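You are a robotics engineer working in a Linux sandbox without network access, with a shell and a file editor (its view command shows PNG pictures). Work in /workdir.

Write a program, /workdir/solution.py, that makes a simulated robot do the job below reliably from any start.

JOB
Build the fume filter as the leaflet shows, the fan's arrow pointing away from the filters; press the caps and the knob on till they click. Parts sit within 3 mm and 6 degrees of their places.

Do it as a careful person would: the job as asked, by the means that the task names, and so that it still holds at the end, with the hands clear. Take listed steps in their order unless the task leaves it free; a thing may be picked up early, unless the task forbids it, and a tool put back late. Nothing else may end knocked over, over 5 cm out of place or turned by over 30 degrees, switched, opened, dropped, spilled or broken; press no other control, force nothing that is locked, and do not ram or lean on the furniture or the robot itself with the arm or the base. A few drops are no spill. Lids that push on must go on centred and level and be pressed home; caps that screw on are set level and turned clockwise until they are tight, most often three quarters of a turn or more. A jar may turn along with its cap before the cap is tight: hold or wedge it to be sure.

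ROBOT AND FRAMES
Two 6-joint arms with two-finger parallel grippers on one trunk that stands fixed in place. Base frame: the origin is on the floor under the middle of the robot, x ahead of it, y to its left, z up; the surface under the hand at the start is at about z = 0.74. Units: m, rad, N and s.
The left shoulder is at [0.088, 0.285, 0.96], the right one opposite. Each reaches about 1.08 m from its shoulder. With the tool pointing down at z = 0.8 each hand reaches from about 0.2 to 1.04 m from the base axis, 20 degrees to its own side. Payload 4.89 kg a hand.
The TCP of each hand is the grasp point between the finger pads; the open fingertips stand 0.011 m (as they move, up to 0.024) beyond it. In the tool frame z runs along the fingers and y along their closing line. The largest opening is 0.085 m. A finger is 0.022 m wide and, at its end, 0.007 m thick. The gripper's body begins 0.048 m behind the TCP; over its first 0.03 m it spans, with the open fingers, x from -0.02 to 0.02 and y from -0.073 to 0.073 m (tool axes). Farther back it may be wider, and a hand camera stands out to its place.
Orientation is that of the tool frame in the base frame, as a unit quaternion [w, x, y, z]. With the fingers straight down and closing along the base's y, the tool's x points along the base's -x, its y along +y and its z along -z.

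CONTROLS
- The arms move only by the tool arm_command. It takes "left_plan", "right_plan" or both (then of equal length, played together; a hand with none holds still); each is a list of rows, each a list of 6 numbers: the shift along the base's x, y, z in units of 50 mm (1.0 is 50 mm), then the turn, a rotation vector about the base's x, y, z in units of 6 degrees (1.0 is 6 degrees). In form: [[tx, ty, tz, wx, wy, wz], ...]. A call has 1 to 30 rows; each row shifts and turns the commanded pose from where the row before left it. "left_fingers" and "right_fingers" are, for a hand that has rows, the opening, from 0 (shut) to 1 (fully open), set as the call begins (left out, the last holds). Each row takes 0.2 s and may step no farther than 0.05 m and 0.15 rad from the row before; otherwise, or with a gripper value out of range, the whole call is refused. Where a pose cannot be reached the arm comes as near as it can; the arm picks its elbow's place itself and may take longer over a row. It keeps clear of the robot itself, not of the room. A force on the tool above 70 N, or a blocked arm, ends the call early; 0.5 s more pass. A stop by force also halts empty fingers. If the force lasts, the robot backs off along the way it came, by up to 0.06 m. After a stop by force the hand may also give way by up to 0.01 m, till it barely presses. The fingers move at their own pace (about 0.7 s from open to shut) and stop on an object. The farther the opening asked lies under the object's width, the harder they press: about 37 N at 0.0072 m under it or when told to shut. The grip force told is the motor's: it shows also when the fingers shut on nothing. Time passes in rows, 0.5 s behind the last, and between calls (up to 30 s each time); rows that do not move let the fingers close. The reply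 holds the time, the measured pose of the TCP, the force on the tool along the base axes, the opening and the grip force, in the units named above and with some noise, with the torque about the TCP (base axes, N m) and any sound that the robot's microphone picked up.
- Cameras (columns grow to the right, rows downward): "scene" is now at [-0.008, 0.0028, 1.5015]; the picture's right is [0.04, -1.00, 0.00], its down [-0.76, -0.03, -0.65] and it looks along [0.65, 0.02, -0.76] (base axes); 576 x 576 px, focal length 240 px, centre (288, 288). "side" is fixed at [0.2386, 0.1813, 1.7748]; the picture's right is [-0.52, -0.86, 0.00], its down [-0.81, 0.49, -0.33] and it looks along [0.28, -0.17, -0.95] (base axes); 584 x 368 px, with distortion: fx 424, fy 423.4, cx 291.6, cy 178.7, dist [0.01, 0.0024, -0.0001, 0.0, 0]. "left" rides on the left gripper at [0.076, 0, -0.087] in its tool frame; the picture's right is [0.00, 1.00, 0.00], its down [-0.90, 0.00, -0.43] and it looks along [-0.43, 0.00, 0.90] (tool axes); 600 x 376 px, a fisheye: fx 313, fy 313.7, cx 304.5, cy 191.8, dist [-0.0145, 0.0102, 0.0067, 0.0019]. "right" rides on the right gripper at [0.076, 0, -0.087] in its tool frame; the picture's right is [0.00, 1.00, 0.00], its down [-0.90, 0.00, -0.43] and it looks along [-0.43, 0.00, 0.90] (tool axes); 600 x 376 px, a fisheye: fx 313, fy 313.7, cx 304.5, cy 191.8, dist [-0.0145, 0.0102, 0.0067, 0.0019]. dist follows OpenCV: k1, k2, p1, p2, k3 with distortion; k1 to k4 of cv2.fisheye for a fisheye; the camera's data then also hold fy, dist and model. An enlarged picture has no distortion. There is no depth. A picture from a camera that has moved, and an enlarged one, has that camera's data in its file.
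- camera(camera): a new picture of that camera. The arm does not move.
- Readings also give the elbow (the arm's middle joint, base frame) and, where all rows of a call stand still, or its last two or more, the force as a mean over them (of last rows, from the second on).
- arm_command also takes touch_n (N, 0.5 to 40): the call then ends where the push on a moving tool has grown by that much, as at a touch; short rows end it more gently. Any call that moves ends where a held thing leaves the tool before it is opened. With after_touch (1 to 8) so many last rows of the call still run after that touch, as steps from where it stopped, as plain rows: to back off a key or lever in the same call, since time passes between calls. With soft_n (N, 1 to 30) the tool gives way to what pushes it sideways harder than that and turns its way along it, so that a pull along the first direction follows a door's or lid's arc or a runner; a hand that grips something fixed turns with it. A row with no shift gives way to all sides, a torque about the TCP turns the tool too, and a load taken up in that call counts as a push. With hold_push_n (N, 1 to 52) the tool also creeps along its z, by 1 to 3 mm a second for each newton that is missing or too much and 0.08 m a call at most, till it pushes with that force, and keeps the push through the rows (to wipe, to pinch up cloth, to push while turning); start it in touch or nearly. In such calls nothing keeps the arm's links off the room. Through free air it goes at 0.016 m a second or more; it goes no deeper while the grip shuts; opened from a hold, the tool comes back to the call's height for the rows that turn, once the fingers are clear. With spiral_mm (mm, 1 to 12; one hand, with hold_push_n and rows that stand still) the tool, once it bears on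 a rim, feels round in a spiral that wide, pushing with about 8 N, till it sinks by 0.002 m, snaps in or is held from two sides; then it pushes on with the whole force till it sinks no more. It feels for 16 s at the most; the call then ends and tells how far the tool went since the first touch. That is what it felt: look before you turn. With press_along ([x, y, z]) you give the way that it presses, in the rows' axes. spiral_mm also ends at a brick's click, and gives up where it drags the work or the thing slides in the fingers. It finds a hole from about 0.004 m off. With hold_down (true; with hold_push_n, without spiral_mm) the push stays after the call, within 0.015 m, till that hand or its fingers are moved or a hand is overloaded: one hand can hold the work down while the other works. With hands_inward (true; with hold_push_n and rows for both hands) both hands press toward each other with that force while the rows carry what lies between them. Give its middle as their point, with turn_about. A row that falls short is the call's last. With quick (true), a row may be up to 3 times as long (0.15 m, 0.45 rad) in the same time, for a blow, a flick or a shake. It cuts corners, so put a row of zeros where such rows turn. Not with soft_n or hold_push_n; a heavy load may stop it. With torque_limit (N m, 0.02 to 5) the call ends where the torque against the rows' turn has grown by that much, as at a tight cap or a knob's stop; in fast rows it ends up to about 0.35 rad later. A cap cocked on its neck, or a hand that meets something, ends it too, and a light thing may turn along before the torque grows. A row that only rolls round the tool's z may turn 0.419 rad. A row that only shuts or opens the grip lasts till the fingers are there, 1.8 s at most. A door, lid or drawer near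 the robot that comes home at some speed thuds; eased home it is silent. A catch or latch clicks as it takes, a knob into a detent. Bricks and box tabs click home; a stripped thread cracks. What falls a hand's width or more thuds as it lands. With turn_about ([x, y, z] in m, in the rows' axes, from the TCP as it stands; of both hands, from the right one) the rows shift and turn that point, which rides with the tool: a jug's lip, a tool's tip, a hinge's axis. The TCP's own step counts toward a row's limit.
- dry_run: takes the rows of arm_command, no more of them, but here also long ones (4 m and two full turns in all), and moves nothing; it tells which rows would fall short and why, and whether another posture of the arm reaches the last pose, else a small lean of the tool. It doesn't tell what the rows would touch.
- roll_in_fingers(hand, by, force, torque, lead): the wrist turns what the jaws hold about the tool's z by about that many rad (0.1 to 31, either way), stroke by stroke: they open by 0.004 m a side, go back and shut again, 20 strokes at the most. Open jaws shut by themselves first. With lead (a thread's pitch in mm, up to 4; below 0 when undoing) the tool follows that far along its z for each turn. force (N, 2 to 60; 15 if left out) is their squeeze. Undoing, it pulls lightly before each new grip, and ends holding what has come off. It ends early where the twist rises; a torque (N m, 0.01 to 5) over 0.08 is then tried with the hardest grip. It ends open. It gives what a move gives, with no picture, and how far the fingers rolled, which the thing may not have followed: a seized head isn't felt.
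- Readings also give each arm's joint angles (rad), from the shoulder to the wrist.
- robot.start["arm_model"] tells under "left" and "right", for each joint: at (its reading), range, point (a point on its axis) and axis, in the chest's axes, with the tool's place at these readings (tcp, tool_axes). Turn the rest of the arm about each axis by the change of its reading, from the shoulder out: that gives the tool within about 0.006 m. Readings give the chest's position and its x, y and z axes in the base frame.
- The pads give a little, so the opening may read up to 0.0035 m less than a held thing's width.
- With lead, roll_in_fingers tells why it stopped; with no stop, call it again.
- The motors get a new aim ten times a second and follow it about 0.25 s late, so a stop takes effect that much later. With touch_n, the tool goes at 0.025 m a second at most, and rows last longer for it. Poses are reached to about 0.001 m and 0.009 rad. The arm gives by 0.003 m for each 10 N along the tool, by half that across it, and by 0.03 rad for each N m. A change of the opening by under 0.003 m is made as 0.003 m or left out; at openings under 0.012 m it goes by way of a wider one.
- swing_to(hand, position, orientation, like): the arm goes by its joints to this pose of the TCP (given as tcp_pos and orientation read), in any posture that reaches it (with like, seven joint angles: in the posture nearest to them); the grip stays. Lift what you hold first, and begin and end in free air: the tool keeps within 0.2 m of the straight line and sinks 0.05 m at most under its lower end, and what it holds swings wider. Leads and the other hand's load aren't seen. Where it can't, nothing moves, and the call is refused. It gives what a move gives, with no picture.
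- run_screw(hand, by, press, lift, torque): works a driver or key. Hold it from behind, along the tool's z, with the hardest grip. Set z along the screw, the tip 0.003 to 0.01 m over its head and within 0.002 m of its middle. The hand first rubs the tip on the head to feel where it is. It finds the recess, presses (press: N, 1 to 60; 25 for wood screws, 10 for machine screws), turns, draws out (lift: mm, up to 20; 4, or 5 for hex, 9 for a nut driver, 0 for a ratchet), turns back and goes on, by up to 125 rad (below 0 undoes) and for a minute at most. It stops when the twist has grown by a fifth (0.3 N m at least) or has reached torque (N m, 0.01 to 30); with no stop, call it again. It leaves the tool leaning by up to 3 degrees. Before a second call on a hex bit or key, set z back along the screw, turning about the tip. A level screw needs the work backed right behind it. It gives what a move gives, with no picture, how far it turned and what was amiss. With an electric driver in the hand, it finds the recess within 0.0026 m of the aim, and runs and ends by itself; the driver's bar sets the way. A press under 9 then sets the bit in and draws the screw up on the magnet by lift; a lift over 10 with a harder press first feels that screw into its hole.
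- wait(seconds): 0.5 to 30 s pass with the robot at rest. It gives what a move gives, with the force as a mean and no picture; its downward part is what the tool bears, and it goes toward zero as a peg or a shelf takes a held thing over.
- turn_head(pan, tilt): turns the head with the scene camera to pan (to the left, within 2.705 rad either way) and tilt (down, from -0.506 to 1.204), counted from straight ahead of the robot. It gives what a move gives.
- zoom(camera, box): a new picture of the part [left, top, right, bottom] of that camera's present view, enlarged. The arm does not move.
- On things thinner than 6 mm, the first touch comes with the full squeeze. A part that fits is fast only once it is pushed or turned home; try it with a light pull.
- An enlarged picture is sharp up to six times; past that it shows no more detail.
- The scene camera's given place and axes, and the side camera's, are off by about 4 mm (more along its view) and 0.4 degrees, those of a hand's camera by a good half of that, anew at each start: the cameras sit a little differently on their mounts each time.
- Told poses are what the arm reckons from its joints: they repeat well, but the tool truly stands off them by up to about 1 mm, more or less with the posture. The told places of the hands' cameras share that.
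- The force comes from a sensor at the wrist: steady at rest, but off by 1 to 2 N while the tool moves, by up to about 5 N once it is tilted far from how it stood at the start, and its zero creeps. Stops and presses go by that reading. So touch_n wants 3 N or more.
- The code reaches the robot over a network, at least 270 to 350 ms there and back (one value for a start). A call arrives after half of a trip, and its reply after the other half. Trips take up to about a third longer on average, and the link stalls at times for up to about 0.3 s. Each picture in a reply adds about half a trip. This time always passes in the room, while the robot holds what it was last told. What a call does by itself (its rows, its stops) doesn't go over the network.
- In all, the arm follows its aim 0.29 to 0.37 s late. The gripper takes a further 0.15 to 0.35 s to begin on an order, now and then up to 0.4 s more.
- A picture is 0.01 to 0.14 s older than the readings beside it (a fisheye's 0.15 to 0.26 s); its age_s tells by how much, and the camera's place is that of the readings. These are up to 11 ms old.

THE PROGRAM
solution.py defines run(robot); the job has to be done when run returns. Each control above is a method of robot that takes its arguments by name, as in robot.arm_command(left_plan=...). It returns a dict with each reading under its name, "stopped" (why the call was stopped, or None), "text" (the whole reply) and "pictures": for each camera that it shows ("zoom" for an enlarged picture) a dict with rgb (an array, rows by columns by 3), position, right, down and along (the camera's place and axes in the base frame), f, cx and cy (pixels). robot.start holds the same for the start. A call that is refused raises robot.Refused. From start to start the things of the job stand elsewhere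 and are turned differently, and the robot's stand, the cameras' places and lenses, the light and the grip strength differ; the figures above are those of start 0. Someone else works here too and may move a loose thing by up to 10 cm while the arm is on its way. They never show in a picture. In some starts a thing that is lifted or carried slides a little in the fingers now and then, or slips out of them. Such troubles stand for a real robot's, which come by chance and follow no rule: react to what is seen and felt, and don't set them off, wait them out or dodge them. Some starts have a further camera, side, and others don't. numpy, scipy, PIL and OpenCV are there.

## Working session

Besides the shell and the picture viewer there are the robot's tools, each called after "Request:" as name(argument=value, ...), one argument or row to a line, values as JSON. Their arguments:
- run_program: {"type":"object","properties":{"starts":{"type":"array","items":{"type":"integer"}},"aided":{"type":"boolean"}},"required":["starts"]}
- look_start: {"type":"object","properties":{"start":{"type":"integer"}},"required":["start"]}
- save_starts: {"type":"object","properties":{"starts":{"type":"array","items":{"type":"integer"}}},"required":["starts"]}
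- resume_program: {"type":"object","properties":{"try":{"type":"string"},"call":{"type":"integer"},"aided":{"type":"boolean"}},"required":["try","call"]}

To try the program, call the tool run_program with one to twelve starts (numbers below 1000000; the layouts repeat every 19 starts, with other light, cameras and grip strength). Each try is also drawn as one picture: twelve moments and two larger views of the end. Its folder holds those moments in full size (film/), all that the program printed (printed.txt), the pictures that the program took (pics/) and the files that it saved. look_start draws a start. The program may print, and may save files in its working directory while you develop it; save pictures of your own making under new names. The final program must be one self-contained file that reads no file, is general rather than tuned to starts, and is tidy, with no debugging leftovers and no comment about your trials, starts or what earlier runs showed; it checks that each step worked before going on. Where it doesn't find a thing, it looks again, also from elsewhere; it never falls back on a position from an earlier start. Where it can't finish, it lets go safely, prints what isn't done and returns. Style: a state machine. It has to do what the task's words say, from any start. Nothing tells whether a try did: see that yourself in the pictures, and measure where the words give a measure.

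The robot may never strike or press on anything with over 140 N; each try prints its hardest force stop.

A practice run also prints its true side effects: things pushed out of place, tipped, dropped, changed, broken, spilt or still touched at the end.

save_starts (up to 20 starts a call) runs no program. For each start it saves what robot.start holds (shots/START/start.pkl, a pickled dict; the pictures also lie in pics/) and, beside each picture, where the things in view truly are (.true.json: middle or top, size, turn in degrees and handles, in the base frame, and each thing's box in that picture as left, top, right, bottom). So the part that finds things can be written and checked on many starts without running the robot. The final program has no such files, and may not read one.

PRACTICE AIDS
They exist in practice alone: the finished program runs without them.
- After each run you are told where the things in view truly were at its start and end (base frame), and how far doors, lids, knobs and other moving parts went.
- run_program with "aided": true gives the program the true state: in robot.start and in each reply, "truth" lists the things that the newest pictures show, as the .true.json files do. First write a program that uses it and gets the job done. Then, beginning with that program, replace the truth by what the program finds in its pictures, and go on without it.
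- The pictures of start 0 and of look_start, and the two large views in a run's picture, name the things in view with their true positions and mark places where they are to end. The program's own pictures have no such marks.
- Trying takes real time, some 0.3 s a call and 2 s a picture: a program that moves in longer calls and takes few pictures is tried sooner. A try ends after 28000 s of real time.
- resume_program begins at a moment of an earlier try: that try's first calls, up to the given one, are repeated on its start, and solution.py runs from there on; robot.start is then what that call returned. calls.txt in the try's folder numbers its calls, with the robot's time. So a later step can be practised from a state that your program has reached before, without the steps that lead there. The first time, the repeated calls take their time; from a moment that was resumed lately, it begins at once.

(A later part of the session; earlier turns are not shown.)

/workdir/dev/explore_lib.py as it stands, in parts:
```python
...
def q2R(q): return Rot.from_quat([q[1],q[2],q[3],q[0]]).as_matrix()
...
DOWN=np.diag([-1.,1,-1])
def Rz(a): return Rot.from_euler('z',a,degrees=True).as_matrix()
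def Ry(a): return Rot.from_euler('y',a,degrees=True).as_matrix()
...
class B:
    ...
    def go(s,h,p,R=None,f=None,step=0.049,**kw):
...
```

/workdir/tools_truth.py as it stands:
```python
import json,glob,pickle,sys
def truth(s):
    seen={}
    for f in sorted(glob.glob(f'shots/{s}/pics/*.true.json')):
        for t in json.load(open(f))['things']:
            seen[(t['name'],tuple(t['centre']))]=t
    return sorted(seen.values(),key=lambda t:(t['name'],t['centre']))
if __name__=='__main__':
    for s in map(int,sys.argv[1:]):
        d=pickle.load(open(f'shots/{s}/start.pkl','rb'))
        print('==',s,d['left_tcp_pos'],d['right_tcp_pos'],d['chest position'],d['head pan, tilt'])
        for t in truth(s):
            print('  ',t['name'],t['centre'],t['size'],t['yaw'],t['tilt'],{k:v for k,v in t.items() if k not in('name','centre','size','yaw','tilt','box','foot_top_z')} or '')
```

View /workdir/pics/leaf.png

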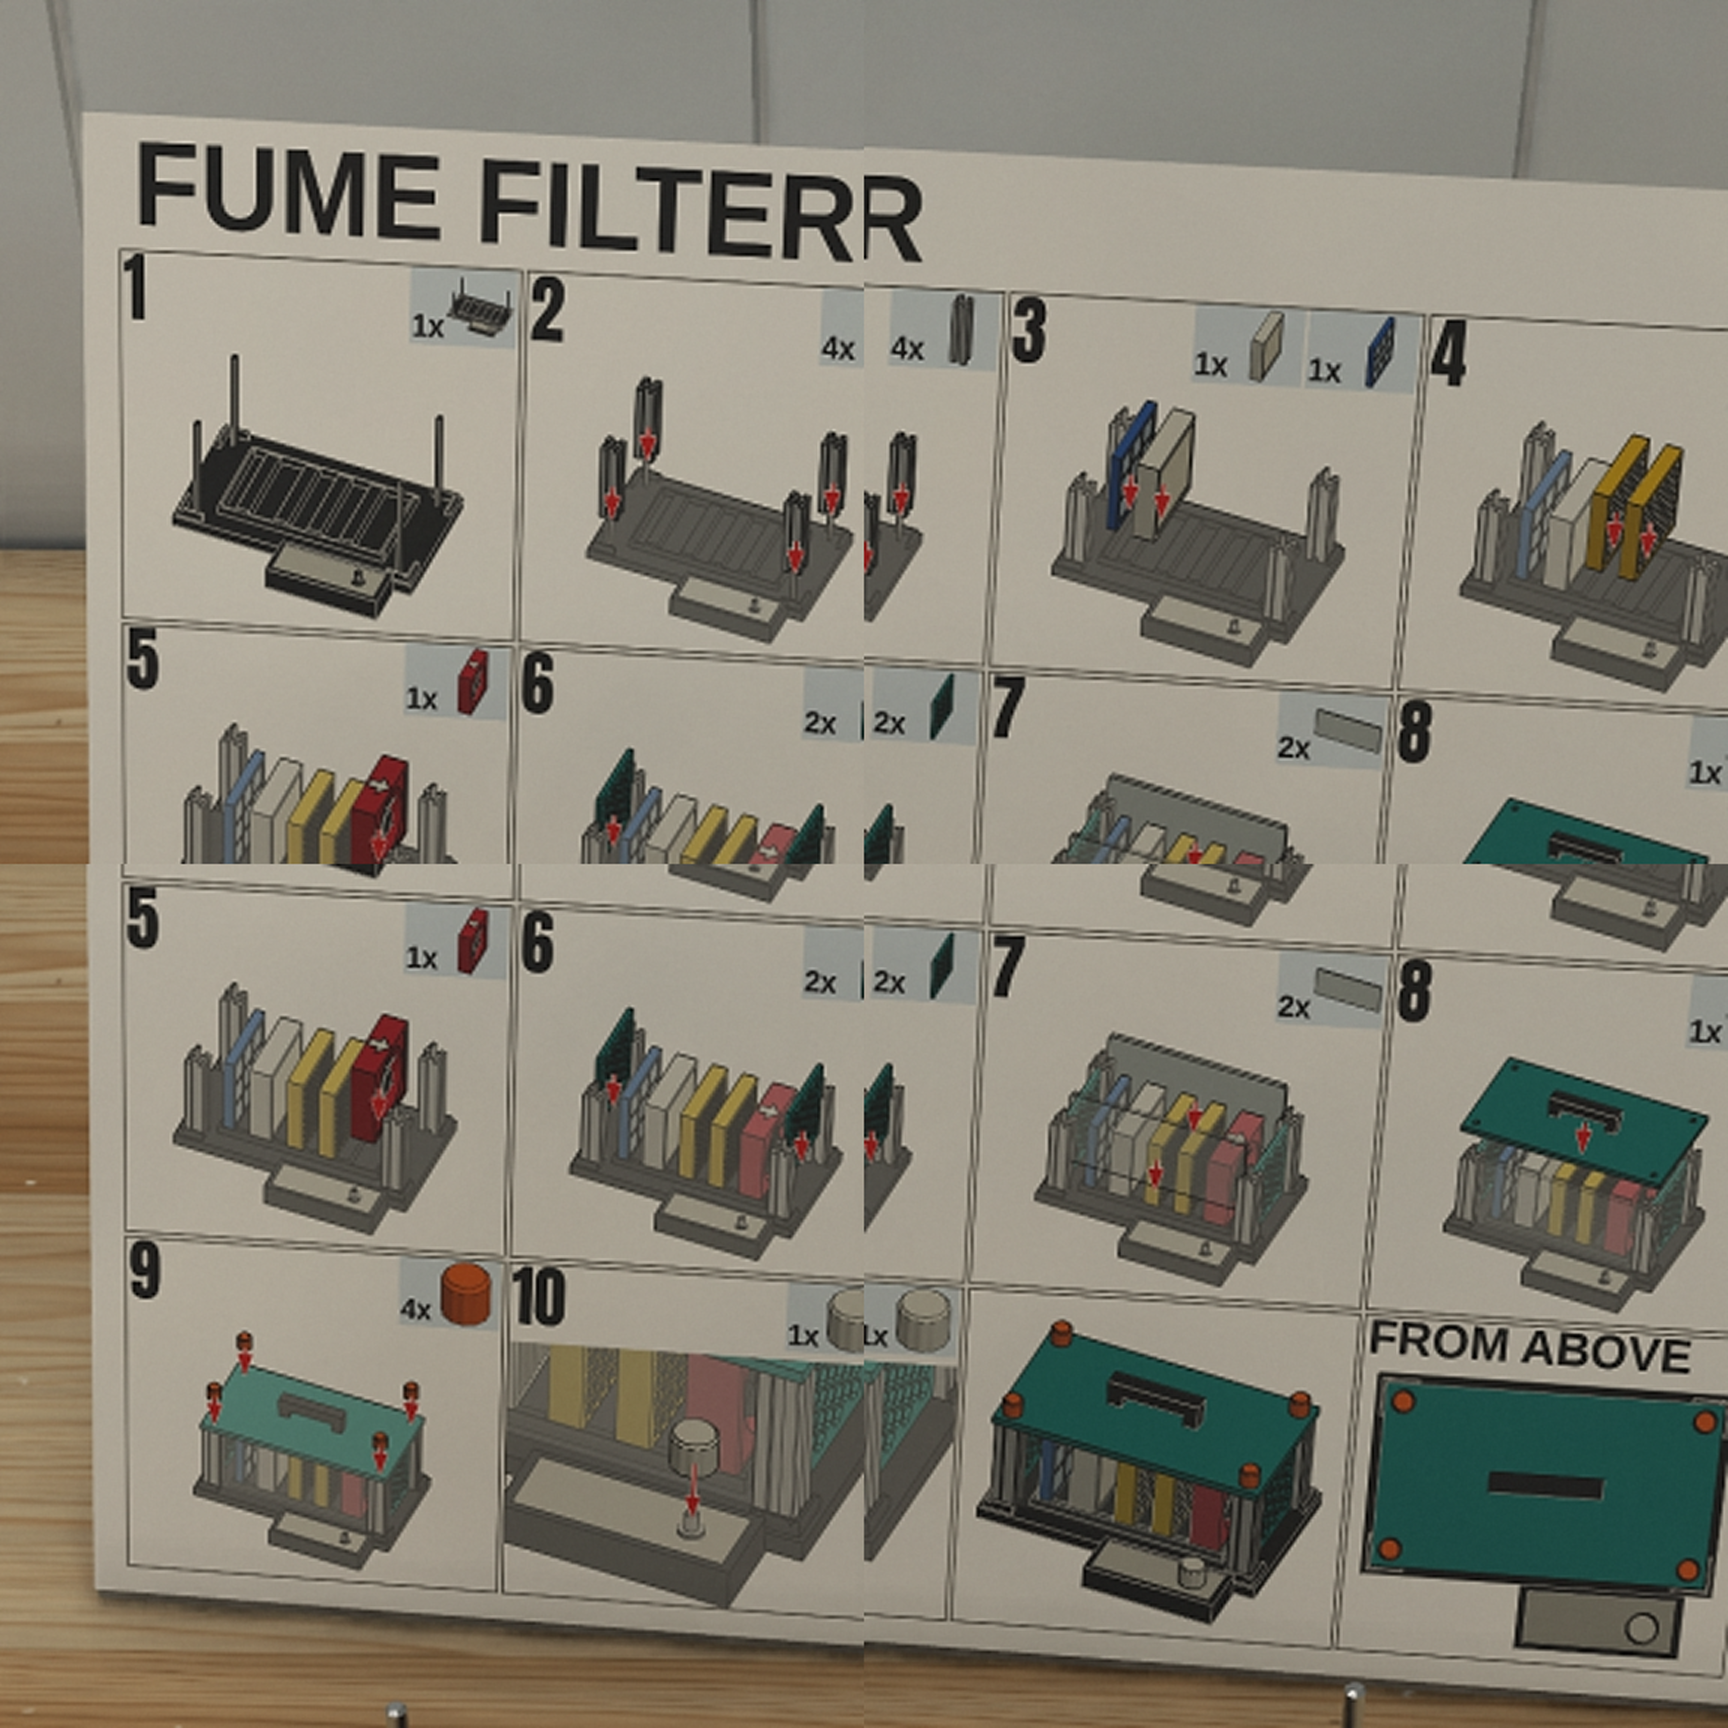

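```bash
cd /workdir
cat dev/explore_lib.py > solution.py; cat >> solution.py <<'EOF'
CAM=np.array([0.076,0,-0.087]); CR=np.array([[0,1,0],[-0.9028,0,-0.4301],[-0.4301,0,0.9028]])
def view(b,h,target,dist,R):
    # put the camera so that it looks at target from dist
    al=R@CR[2]; c=np.array(target)-al*dist
    return b.go(h,c-R@CAM,R)
def zoomat(b,h,P,size):
    pic=b.pic
    d=np.array(P)-pic['position']; x=np.array([d@pic['right'],d@pic['down'],d@pic['along']])
    th=np.arctan2(np.hypot(x[0],x[1]),x[2]); k=th/np.hypot(x[0],x[1])
    u=pic['cx']+pic['f']*k*x[0]; v=pic['cy']+pic['f']*k*x[1]
    s=size/np.linalg.norm(x)*pic['f']/2
    try:
        r=b.r.zoom(camera=h,box=[int(u-s),int(v-s),int(u+s),int(v+s)])
    except Exception as e: print(e)
def run(robot):
    b=B(robot)
    b.go('right',[0.5,-0.45,1.15])
    C=np.array([0.626,0.024,0.75])
    a=np.radians(-87); ex=np.array([np.cos(a),np.sin(a),0]); ey=np.array([-np.sin(a),np.cos(a),0])
    for yaw,tilt,dist in ((0,25,0.3),(0,0,0.3),(-90,0,0.3),(80,0,0.3),(-170,0,0.3)):
        R=Rz(yaw)@Ry(tilt)@DOWN
        r=view(b,'left',C,dist,R)
        print(yaw,r['left_tcp_pos'],r['left_joint angles'])
        robot.wait(seconds=0.5)
        b.pic=robot.camera(camera='left')['pictures']['left']
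        zoomat(b,'left',C,0.26)
        for sx in(-1,1):
            for sy in(-1,1):
                zoomat(b,'left',C+sx*0.075*ex+sy*0.04*ey,0.1)
    b.go('left',[0.55,0.4,1.1],DOWN)
    R=Ry(25)@DOWN
    P=np.array([0.577,-0.182,0.831])
    view(b,'right',P+[0,-0.03,0],0.2,R)
    b.pic=robot.camera(camera='right')['pictures']['right']
    zoomat(b,'right',P,0.035)
    zoomat(b,'right',P+[0,-0.06,0],0.035)
EOF
```

```text
(no output)
```

Request:
run_program(
  starts=[0],
  aided=true,
)

```text
start 0: the program ran to its end; ended at 44 s after 46 calls; force stops 0; side effects: none; picture: runs/004_start0/film.png
truly, at the start (base frame, m): filter base middle [0.601, 0.023, 0.794], turned -87.0 degrees; slotted post middle [0.577, -0.182, 0.79], turned -98.0 degrees; slotted post middle [0.577, -0.242, 0.79], turned -91.0 degrees; slotted post middle [0.578, -0.302, 0.79], turned -84.0 degrees; slotted post middle [0.579, -0.362, 0.79], turned -77.0 degrees; side window middle [0.636, -0.271, 0.789], turned 1.0 degrees; end grille middle [0.51, 0.232, 0.789], turned -91.0 degrees; side window middle [0.686, -0.271, 0.789], turned 1.0 degrees; end grille middle [0.646, 0.425, 0.789], turned -91.0 degrees; dust screen middle [0.51, 0.292, 0.789], turned -91.0 degrees; pleated filter middle [0.765, 0.355, 0.751], turned 23.0 degrees; carbon cassette middle [0.512, 0.431, 0.789], turned -91.0 degrees; carbon cassette middle [0.645, 0.26, 0.789], turned -91.0 degrees; filter fan middle [0.511, 0.361, 0.789], turned 89.0 degrees; filter lid middle [0.468, -0.273, 0.763], turned -89.0 degrees; rod cap middle [0.58, 0.328, 0.756], turned 14.0 degrees
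truly, at the end (base frame, m): filter base middle [0.601, 0.023, 0.794], turned -87.0 degrees; slotted post middle [0.577, -0.182, 0.79], turned -98.0 degrees; slotted post middle [0.577, -0.242, 0.79], turned -91.0 degrees; slotted post middle [0.578, -0.302, 0.79], turned -84.0 degrees; slotted post middle [0.579, -0.362, 0.79], turned -77.0 degrees; side window middle [0.636, -0.271, 0.789], turned 1.0 degrees; end grille middle [0.51, 0.232, 0.789], turned -91.0 degrees; side window middle [0.686, -0.271, 0.789], turned 1.0 degrees; end grille middle [0.646, 0.425, 0.789], turned -91.0 degrees; dust screen middle [0.51, 0.292, 0.789], turned -91.0 degrees; pleated filter middle [0.765, 0.355, 0.751], turned 23.0 degrees; carbon cassette middle [0.512, 0.431, 0.789], turned -91.0 degrees; carbon cassette middle [0.645, 0.26, 0.789], turned -91.0 degrees; filter fan middle [0.511, 0.361, 0.789], turned 89.0 degrees; filter lid middle [0.468, -0.273, 0.763], turned -89.0 degrees; rod cap middle [0.58, 0.328, 0.756], turned 14.0 degrees
0 [0.6557, 0.0257, 0.9395] [0.346, 0.819, 0.0, 0.883, 1.288, 1.426, 0.311]
0 [0.5724, 0.0235, 0.9347] [0.45, 0.436, 0.0, 1.58, 2.018, 1.571, 0.447]
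-90 [0.6251, 0.0761, 0.9344] [0.342, 0.468, 0.0, 1.531, 1.997, 1.569, -1.232]
80 [0.6169, -0.0285, 0.9345] [0.489, 0.588, 0.0, 1.34, 1.927, 1.567, 1.888]
-170 [0.6582, 0.0134, 0.9343] [0.41, 0.607, 0.0, 1.307, 1.911, 1.567, 3.061]
```

```bash
cd /workdir; ls runs/004_start0/pics/*.png | xargs -n1 basename | tr '\n' ' '; cat > dev/mont.py <<'EOF'
import sys,cv2,numpy as np,glob
def mont(files,out,cols=3,size=600,gamma=1.0,label=True):
    ims=[]
    for f in files:
        im=cv2.imread(f) if isinstance(f,str) else f
        s=size/max(im.shape[:2]); im=cv2.resize(im,None,fx=s,fy=s,interpolation=cv2.INTER_AREA if s<1 else cv2.INTER_CUBIC)
        if gamma!=1: im=(255*(im/255.)**gamma).astype(np.uint8)
        im=im.copy()
        if label and isinstance(f,str): cv2.putText(im,f.split('/')[-1][:-4],(4,16),0,0.5,(0,255,255),1)
        ims.append(im)
    H=max(i.shape[0] for i in ims); W=max(i.shape[1] for i in ims)
    ims=[cv2.copyMakeBorder(i,0,H-i.shape[0],0,W-i.shape[1],0) for i in ims]
    cols=min(cols,len(ims))
    while len(ims)%cols: ims.append(ims[0]*0)
    cv2.imwrite(out,np.vstack([np.hstack(ims[i:i+cols]) for i in range(0,len(ims),cols)]))
if __name__=='__main__':
    # run cols size gamma nums...
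    run=glob.glob(f'/workdir/runs/{sys.argv[1]}*')[0]
    fs=[]
    for n in sys.argv[5:]: fs+=sorted(glob.glob(f'{run}/pics/{int(n):03d}_*.png'))
    mont(fs,'/workdir/pics/m.png',int(sys.argv[2]),int(sys.argv[3]),float(sys.argv[4]))
EOF
python3 dev/mont.py 004 3 600 0.6 5 6 7 8 9 10
```

```text
000_left.png 000_right.png 000_scene.png 000_side.png 005_left.png 006_zoom.png 007_zoom.png 008_zoom.png 009_zoom.png 010_zoom.png 014_left.png 015_zoom.png 016_zoom.png 017_zoom.png 018_zoom.png 019_zoom.png 023_left.png 024_zoom.png 025_zoom.png 026_zoom.png 027_zoom.png 028_zoom.png 032_left.png 033_zoom.png 034_zoom.png 035_zoom.png 036_zoom.png 037_zoom.png 041_left.png 042_zoom.png 043_zoom.png 044_zoom.png 045_zoom.png 046_zoom.png 050_right.png 051_zoom.png 052_zoom.png 
```

View /workdir/pics/m.png

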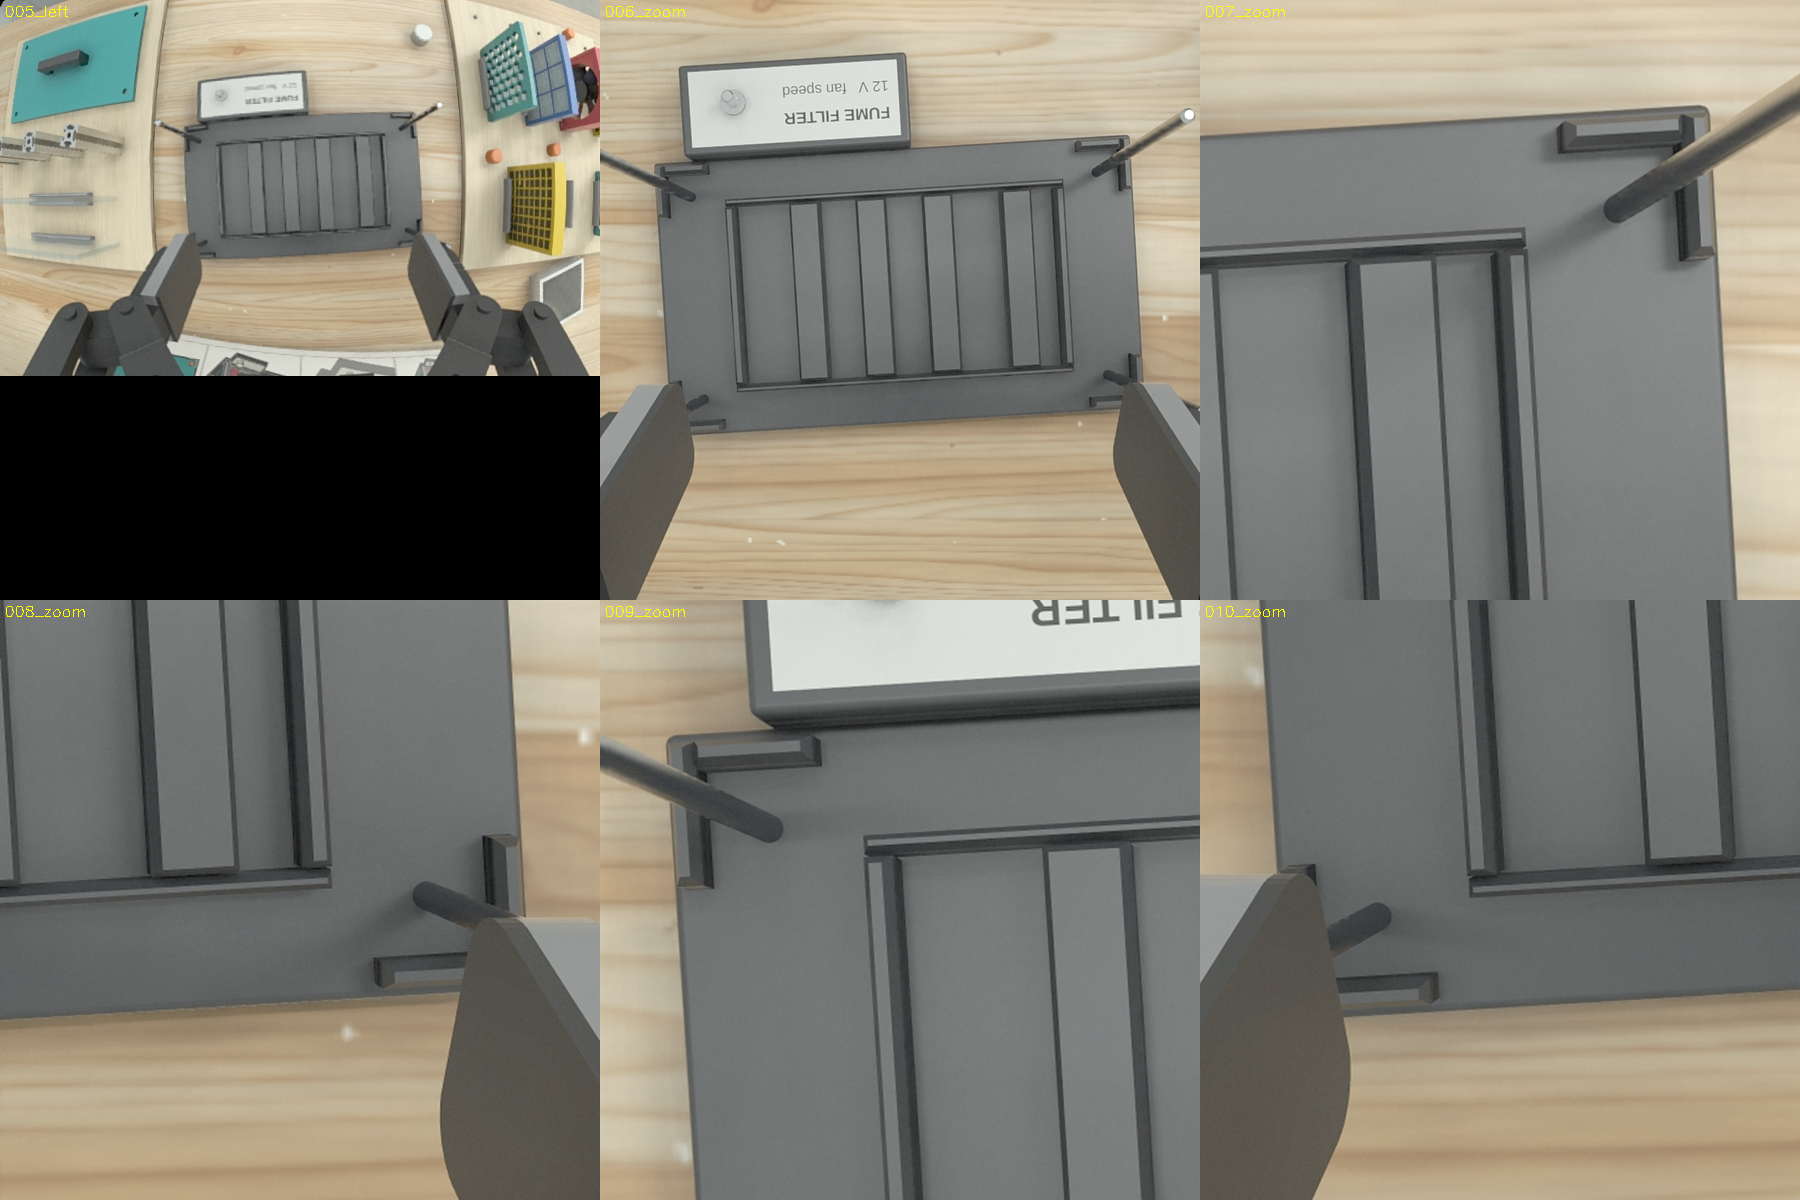

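```bash
cd /workdir; python3 dev/mont.py 004 3 600 0.7 50 51 52 15 24 33; cat runs/004_start0/pics/006_zoom.json;  cat runs/004_start0/pics/005_left.json
```

```text
{"position": [0.6229, 0.025, 1.0496], "right": [0.0029, 1.0, -0.0019], "down": [1.0, -0.0029, 0.0069], "along": [0.0069, -0.0019, -1.0], "f": 600.9, "cx": 302.4, "cy": 297.9, "age_s": 0.174}{"position": [0.6229, 0.025, 1.0496], "right": [0.0029, 1.0, -0.0019], "down": [1.0, -0.0029, 0.0069], "along": [0.0069, -0.002, -1.0], "f": 313.0, "cx": 304.5, "cy": 191.8, "fy": 313.7, "dist": [-0.0145, 0.0102, 0.0067, 0.0019], "model": "fisheye", "age_s": 0.156}
```

View /workdir/pics/m.png

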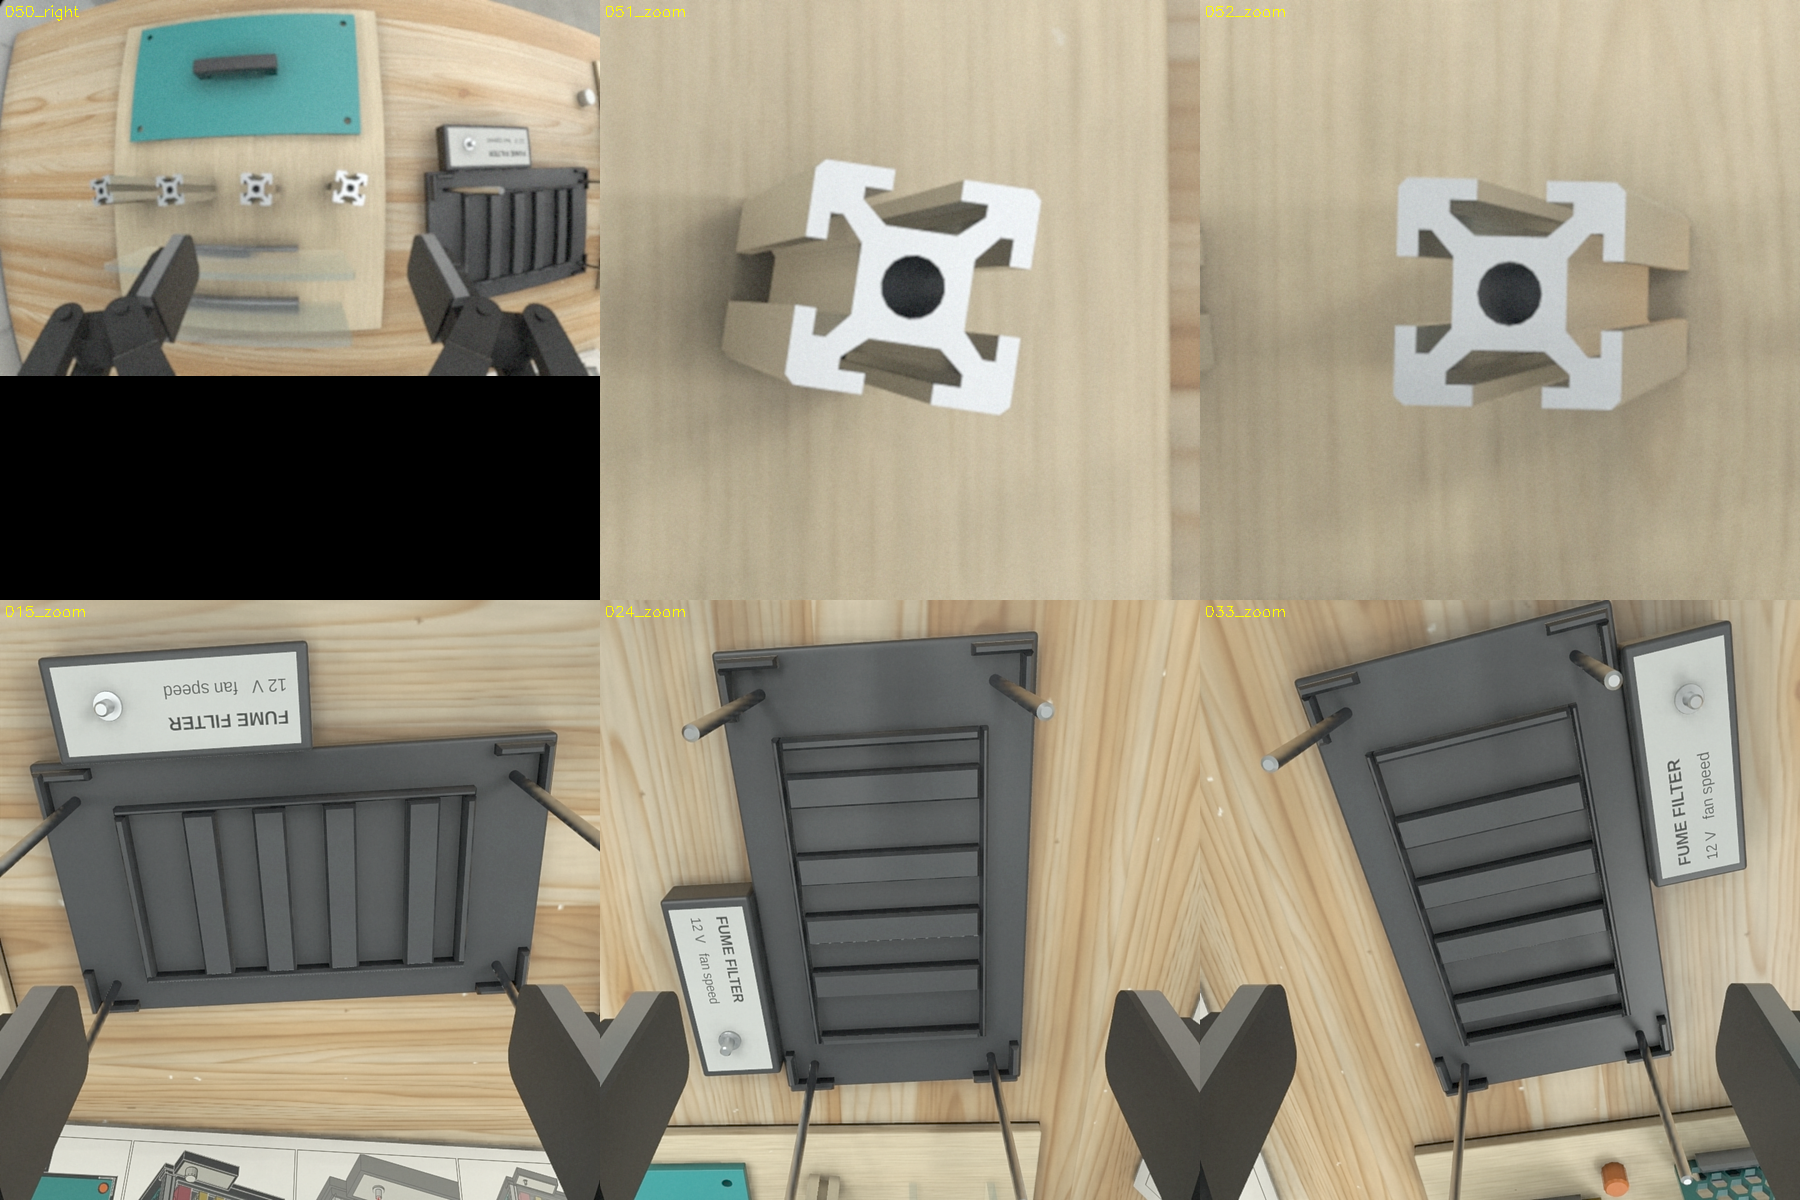

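View /workdir/runs/004_start0/film.png

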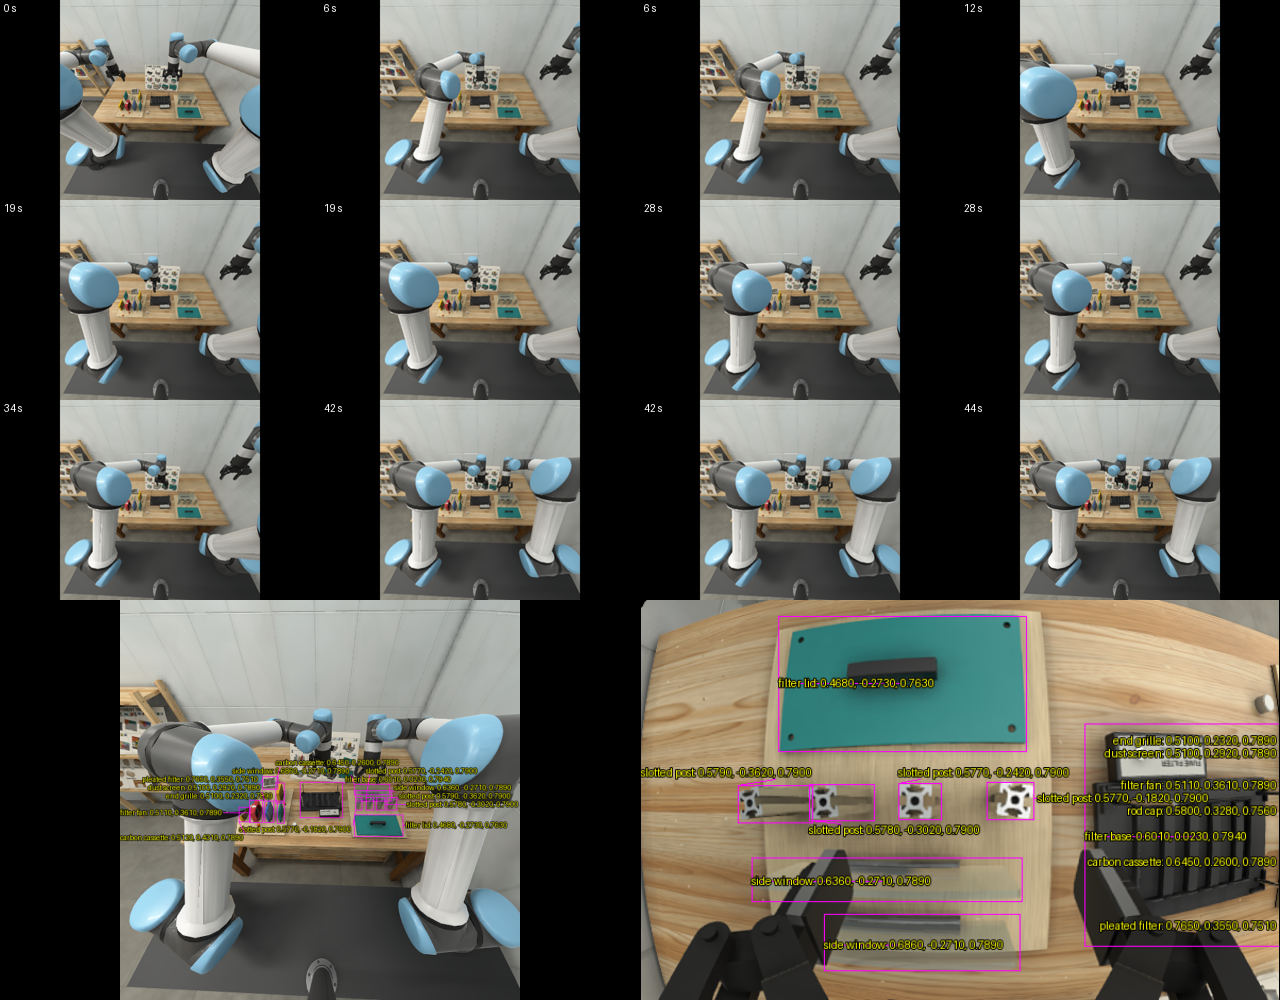

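```bash
cd /workdir
cat > dev/ba.py <<'EOF'
import numpy as np,cv2,json,glob,pickle
from scipy.optimize import least_squares
from scipy.spatial.transform import Rotation as Rot
def load(f):
    d={k:np.array(v) if isinstance(v,list) else v for k,v in json.load(open(f[:-4]+'.json')).items()}
    d['rgb']=cv2.imread(f)[:,:,::-1].copy(); return d
def Rof(p):
    R=np.array([p['right'],p['down'],p['along']]).T; u,s,v=np.linalg.svd(R); return u@v
if __name__=='__main__':
    run='/workdir/runs/004_start0/pics/'
    groups=[[6,7,8,9,10],[15,16,17,18,19],[24,25,26,27,28],[33,34,35,36,37],[42,43,44,45,46]]
    P=[load(run+f'{g[0]:03d}_zoom.png') for g in groups]
    # table-plane alignment: rectify each view to z=0.74 and match
    def rect(p,z,c,half,res,Rc=None,t=None):
        R=Rof(p) if Rc is None else Rc; t=p['position'] if t is None else t
        K=np.array([[p['f'],0,p['cx']],[0,p['f'],p['cy']],[0,0,1]])
        A=np.array([[res,0,c[0]-half-t[0]],[0,res,c[1]-half-t[1]],[0,0,z-t[2]]])
        H=K@R.T@A; n=int(2*half/res)
        return cv2.warpPerspective(p['rgb'],H,(n,n),flags=cv2.WARP_INVERSE_MAP|cv2.INTER_CUBIC),H
    sift=cv2.SIFT_create(contrastThreshold=0.005)
    F=[]
    for p in P:
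        im,H=rect(p,0.745,[0.62,0.02],0.2,0.0005)
        g=cv2.createCLAHE(3,(4,4)).apply(cv2.cvtColor(im,cv2.COLOR_RGB2GRAY))
        k,d=sift.detectAndCompute(g,None); xy=np.array([a.pt for a in k])
        uv=np.c_[xy,np.ones(len(xy))]@H.T; F.append((xy,uv[:,:2]/uv[:,2:],d))
    M=[]
    for i in range(5):
        for j in range(i+1,5):
            m=[a for a,b in cv2.BFMatcher().knnMatch(F[i][2],F[j][2],k=2) if a.distance<0.75*b.distance and np.linalg.norm(F[i][0][a.queryIdx]-F[j][0][a.trainIdx])<40]
            M.append((i,j,F[i][1][[a.queryIdx for a in m]],F[j][1][[a.trainIdx for a in m]])); print(i,j,len(m))
    def cams(x):
        out=[]
        for p in P:
            R=Rof(p); out.append((R@Rot.from_rotvec(x[3:6]).as_matrix(),p['position']+R@x[:3]))
        return out
    def res(x):
        C=cams(x); r=[]
        for i,j,a,b in M:
            d=[]
            for k,uv in((i,a),(j,b)):
                p=P[k]; v=np.c_[(uv[:,0]-p['cx']-x[6])/p['f'],(uv[:,1]-p['cy']-x[6])/p['f'],np.ones(len(uv))]@C[k][0].T; d.append(v/np.linalg.norm(v,axis=1)[:,None])
            n=np.cross(d[0],d[1]); n/=np.linalg.norm(n,axis=1)[:,None]
            r.append(n@(C[i][1]-C[j][1])*1000)
        return np.concatenate(r+[x[:3]/0.003*.2,x[3:6]/0.005*.2,x[6:]*100])
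    s=least_squares(res,np.zeros(7),loss='cauchy',f_scale=0.3,x_scale=[1e-3]*6+[1])
    print(s.x[:3]*1000,np.degrees(s.x[3:6]),np.median(abs(s.fun)),np.median(abs(res(np.zeros(7)))))
    np.save('/workdir/dev/cal004.npy',s.x)
EOF
python3 dev/ba.py
```

```text
0 1 201
0 2 187
0 3 158
0 4 171
1 2 167
1 3 121
1 4 128
2 3 128
2 4 148
3 4 142
[-0.09406116  1.21333439  0.52802685] [-0.20154702 -0.04895202  0.31250636] 0.27644895237835315 0.8404546852400803
```

```bash
cd /workdir; cat > dev/rect.py <<'EOF'
from ba import *
import sys
run='/workdir/runs/004_start0/pics/'
x=np.load('/workdir/dev/cal004.npy')
def cam(p):
    R=Rof(p); return R@Rot.from_rotvec(x[3:6]).as_matrix(),p['position']+R@x[:3]
def rect(p,z,c,yaw,x0,x1,y0,y1,res):
    R,t=cam(p); a=np.radians(yaw); ex=np.array([np.cos(a),np.sin(a),0]); ey=np.array([-np.sin(a),np.cos(a),0])
    K=np.array([[p['f'],0,p['cx']-.5],[0,p['f'],p['cy']-.5],[0,0,1]])
    o=np.array([c[0],c[1],z])+x0*ex+y1*ey
    A=np.c_[ex*res,-ey*res,o-t]
    return cv2.warpPerspective(p['rgb'],K@R.T@A,(int((x1-x0)/res),int((y1-y0)/res)),flags=cv2.WARP_INVERSE_MAP|cv2.INTER_CUBIC)
if __name__=='__main__':
    res=0.00016; x0,x1,y0,y1=-.13,.13,-.125,.08
    im=np.zeros((int((y1-y0)/res),int((x1-x0)/res),3),np.uint8)
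    for n in (6,7,8,9,10):
        r=rect(load(run+f'{n:03d}_zoom.png'),0.755,[0.623,0.024],-87,x0,x1,y0,y1,res)
        m=cv2.erode((r.sum(2)>0).astype(np.uint8),np.ones((9,9)))>0; im[m]=r[m]
    im=(255*(im/255.)**.6).astype(np.uint8)
    for v in range(-120,121,10):
        u=int((v/1000-x0)/res); cv2.line(im,(u,490),(u,510),(255,0,0),1); cv2.putText(im,str(v),(u-12,485),0,.4,(255,255,0),1)
        u=int((y1-v/1000)/res); cv2.line(im,(800,u),(825,u),(255,0,0),1); cv2.putText(im,str(v),(828,u+4),0,.4,(255,255,0),1)
    cv2.imwrite('/workdir/pics/m.png',im[:,:,::-1])
EOF
cd dev; python3 rect.py
```

```text
(no output)
```

View /workdir/pics/m.png

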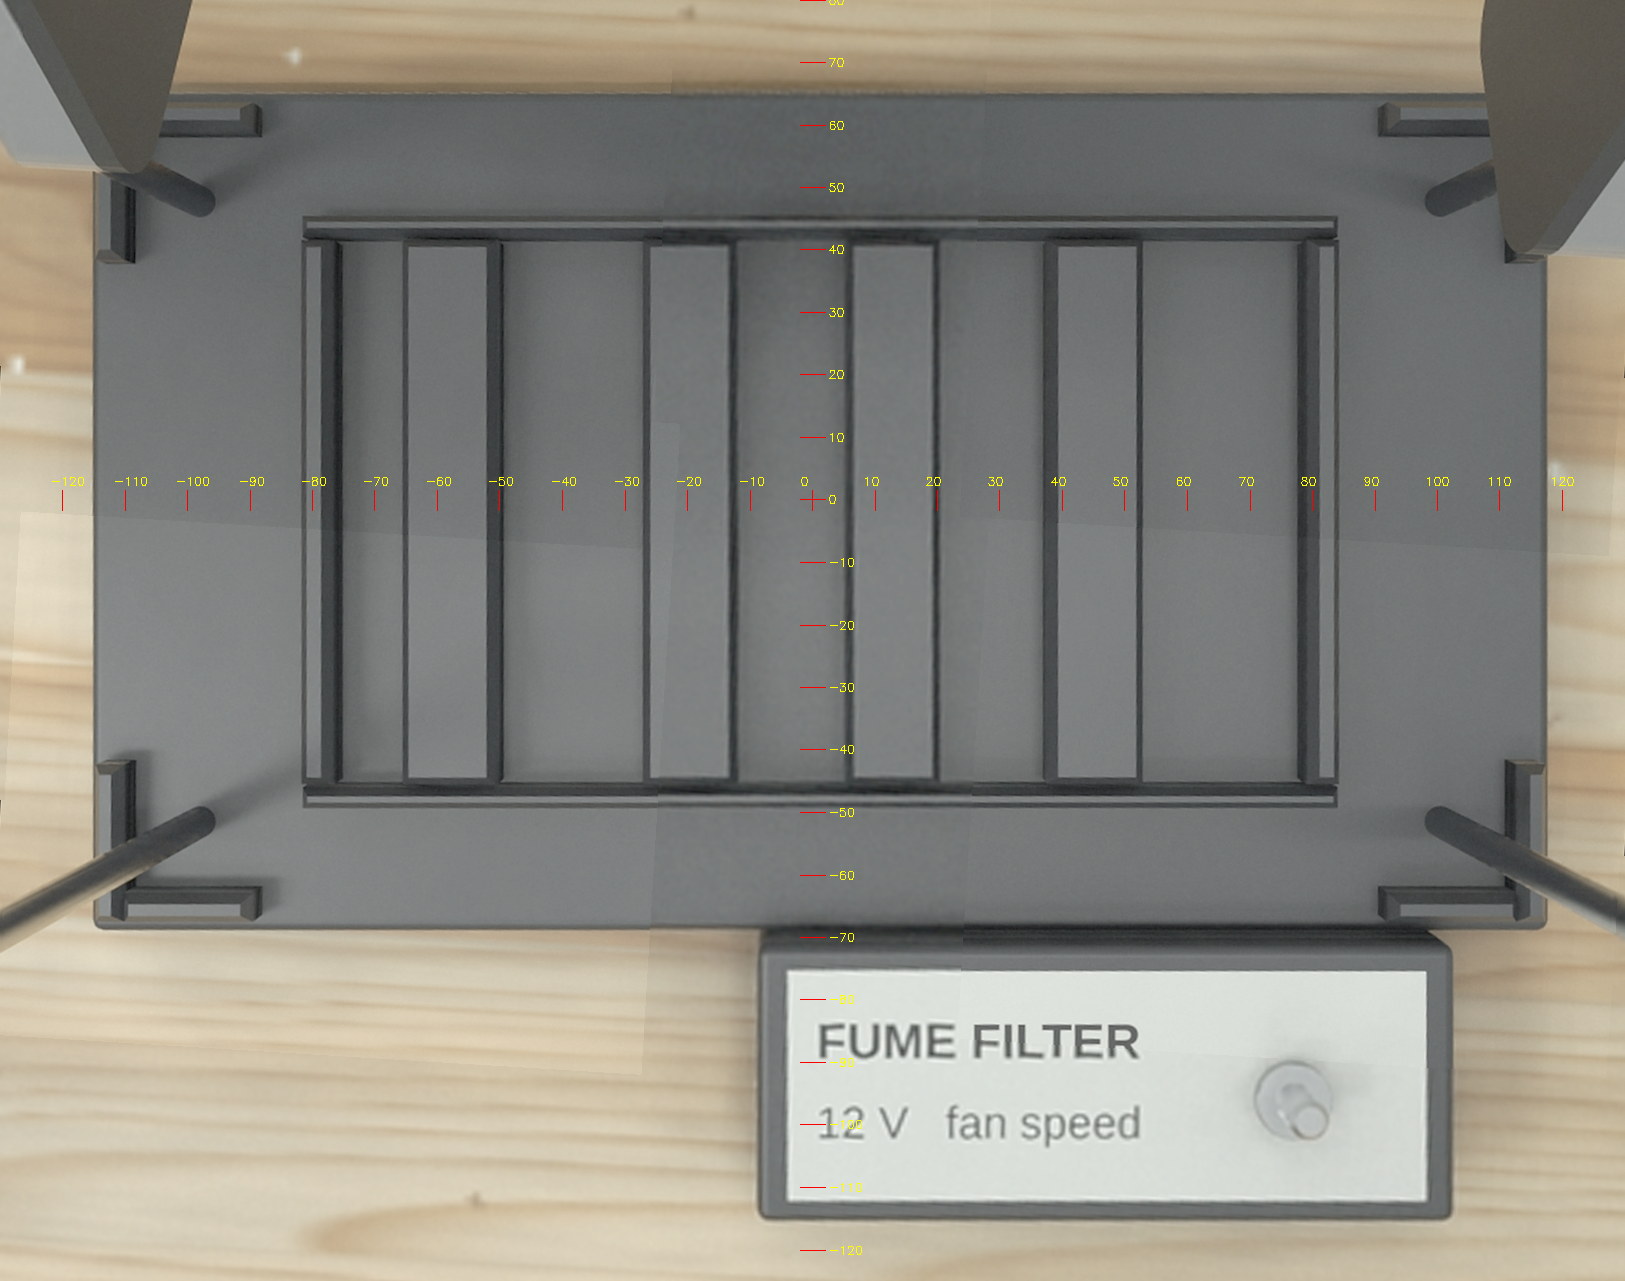

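```bash
cd /workdir
cat dev/explore_lib.py > solution.py; cat >> solution.py <<'EOF'
import time
CAM=np.array([0.076,0,-0.087]); CR=np.array([[0,1,0],[-0.9028,0,-0.4301],[-0.4301,0,0.9028]])
def err(b,h,r,tag):
    p=np.array(r[h+'_tcp_pos']); R=q2R(r[h+'_orientation'])
    print(tag,'t',r['t'],'dp',((p-b.p[h])*1000).round(1),'dw',(Rot.from_matrix(R@b.R[h].T).as_rotvec()*1000).round(0),'F',r[h+'_ft_force'],r[h+'_ft_torque'],'o',r[h+'_opening'],r[h+'_grasp_force'])
def run(robot):
    t0=time.time()
    b=B(robot)
    h='right'
    r=b.go(h,[0.5,-0.15,1.0]); err(b,h,r,'move')
    for i in range(3): r=robot.wait(seconds=0.5); err(b,h,r,'wait')
    r=b.go(h,[0.55,-0.1,1.0],Rz(90)@DOWN); err(b,h,r,'move')
    for i in range(3): r=robot.wait(seconds=0.5); err(b,h,r,'wait')
    for d in ([.0003,0,0],[.0003,0,0],[0,.0003,0],[0,-.0003,0],[0,0,.0003],[0,0,-.0003],[-.001,0,0]):
        r=b.go(h,b.p[h]+d); err(b,h,r,str(d))
    for a in (.15,.15,.15,-.15,-.15,-.15):
        r=b.go(h,b.p[h],Rz(a)@b.R[h]); p=robot.camera(camera=h)['pictures'][h]; print(a,np.degrees(np.arctan2(p['right'][1],p['right'][0])).round(3),p['position'])
    print('real',time.time()-t0)
    # look at the gripper
    r=b.go(h,[0.5,-0.1,1.1],DOWN); err(b,h,r,'move')
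    b.go('left',[0.5,0.17,1.16],Rz(-90)@Ry(-65)@DOWN)
    robot.zoom(camera='left',box=[120,0,490,370])
    b.go(h,b.p[h],Rz(90)@DOWN)
    for f in (1,0.5,0.25,0.06,0):
        r=b.go(h,b.p[h],f=f); r=robot.wait(seconds=1); err(b,h,r,'f%.2f'%f)
        robot.zoom(camera='left',box=[170,50,440,320])
    b.go('left',[0.55,0.4,1.1],DOWN)
    # post
    b.go(h,[0.577,-0.182,0.90],Rz(-8)@DOWN,f=0.45)
    robot.camera(camera=h)
    r=b.go(h,[0.577,-0.182,0.829]); err(b,h,r,'at')
    r=b.go(h,b.p[h],f=0); err(b,h,r,'grip'); print(r['text'])
    r=b.go(h,[0.577,-0.182,0.94]); err(b,h,r,'up')
    r=b.go(h,[0.579,-0.078,0.935],Rz(3)@DOWN); err(b,h,r,'over')
    robot.camera(camera=h); robot.zoom(camera=h,box=[210,140,400,330])
    b.go(h,[0.577,-0.182,0.94],Rz(-8)@DOWN); r=b.go(h,[0.577,-0.182,0.84]); r=b.go(h,[0.577,-0.182,0.82],touch_n=4); print(r['text']); b.go(h,b.p[h],f=0.45); b.go(h,[0.577,-0.182,0.9])
    # window
    b.go(h,[0.636,-0.271,0.90],Rz(91)@DOWN,f=0.3)
    robot.camera(camera=h)
    r=b.go(h,[0.636,-0.271,0.842]); err(b,h,r,'at')
    r=b.go(h,b.p[h],f=0); err(b,h,r,'grip')
    r=b.go(h,[0.636,-0.271,0.95]); err(b,h,r,'up')
    robot.camera(camera=h); robot.zoom(camera=h,box=[120,0,490,370]); robot.zoom(camera='scene',box=[310,215,410,315])
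    r=b.go(h,[0.636,-0.271,0.85]); r=b.go(h,[0.636,-0.271,0.83],touch_n=4); err(b,h,r,'dn');b.go(h,b.p[h],f=0.3); b.go(h,[0.636,-0.271,0.95])
    # push base by a rod
    b.go(h,[0.579,-0.078,0.90],Rz(3)@DOWN,f=0.3); b.go(h,[0.579,-0.078,0.85]); r=b.go(h,b.p[h],f=0); err(b,h,r,'rod')
    for i in range(6): r=b.go(h,b.p[h]+[0,-0.001,0]); err(b,h,r,'pull')
    b.go(h,b.p[h],f=0.3); b.go(h,[0.579,-0.078,0.95]); b.go(h,[0.5,-0.45,1.15])
    h='left'
    b.go(h,[0.645,0.26,0.90],Rz(-1)@DOWN,f=0.45)
    robot.camera(camera=h)
    r=b.go(h,[0.645,0.26,0.832]); r=b.go(h,b.p[h],f=0); err(b,h,r,'grip')
    r=b.go(h,[0.645,0.26,0.95]); r=b.go(h,[0.623,0.024,0.95]);r=b.go(h,[0.623,0.024,0.86])
    robot.camera(camera=h); robot.zoom(camera=h,box=[120,0,490,370])
    print('real',time.time()-t0)
EOF
```

```text
(no output)
```

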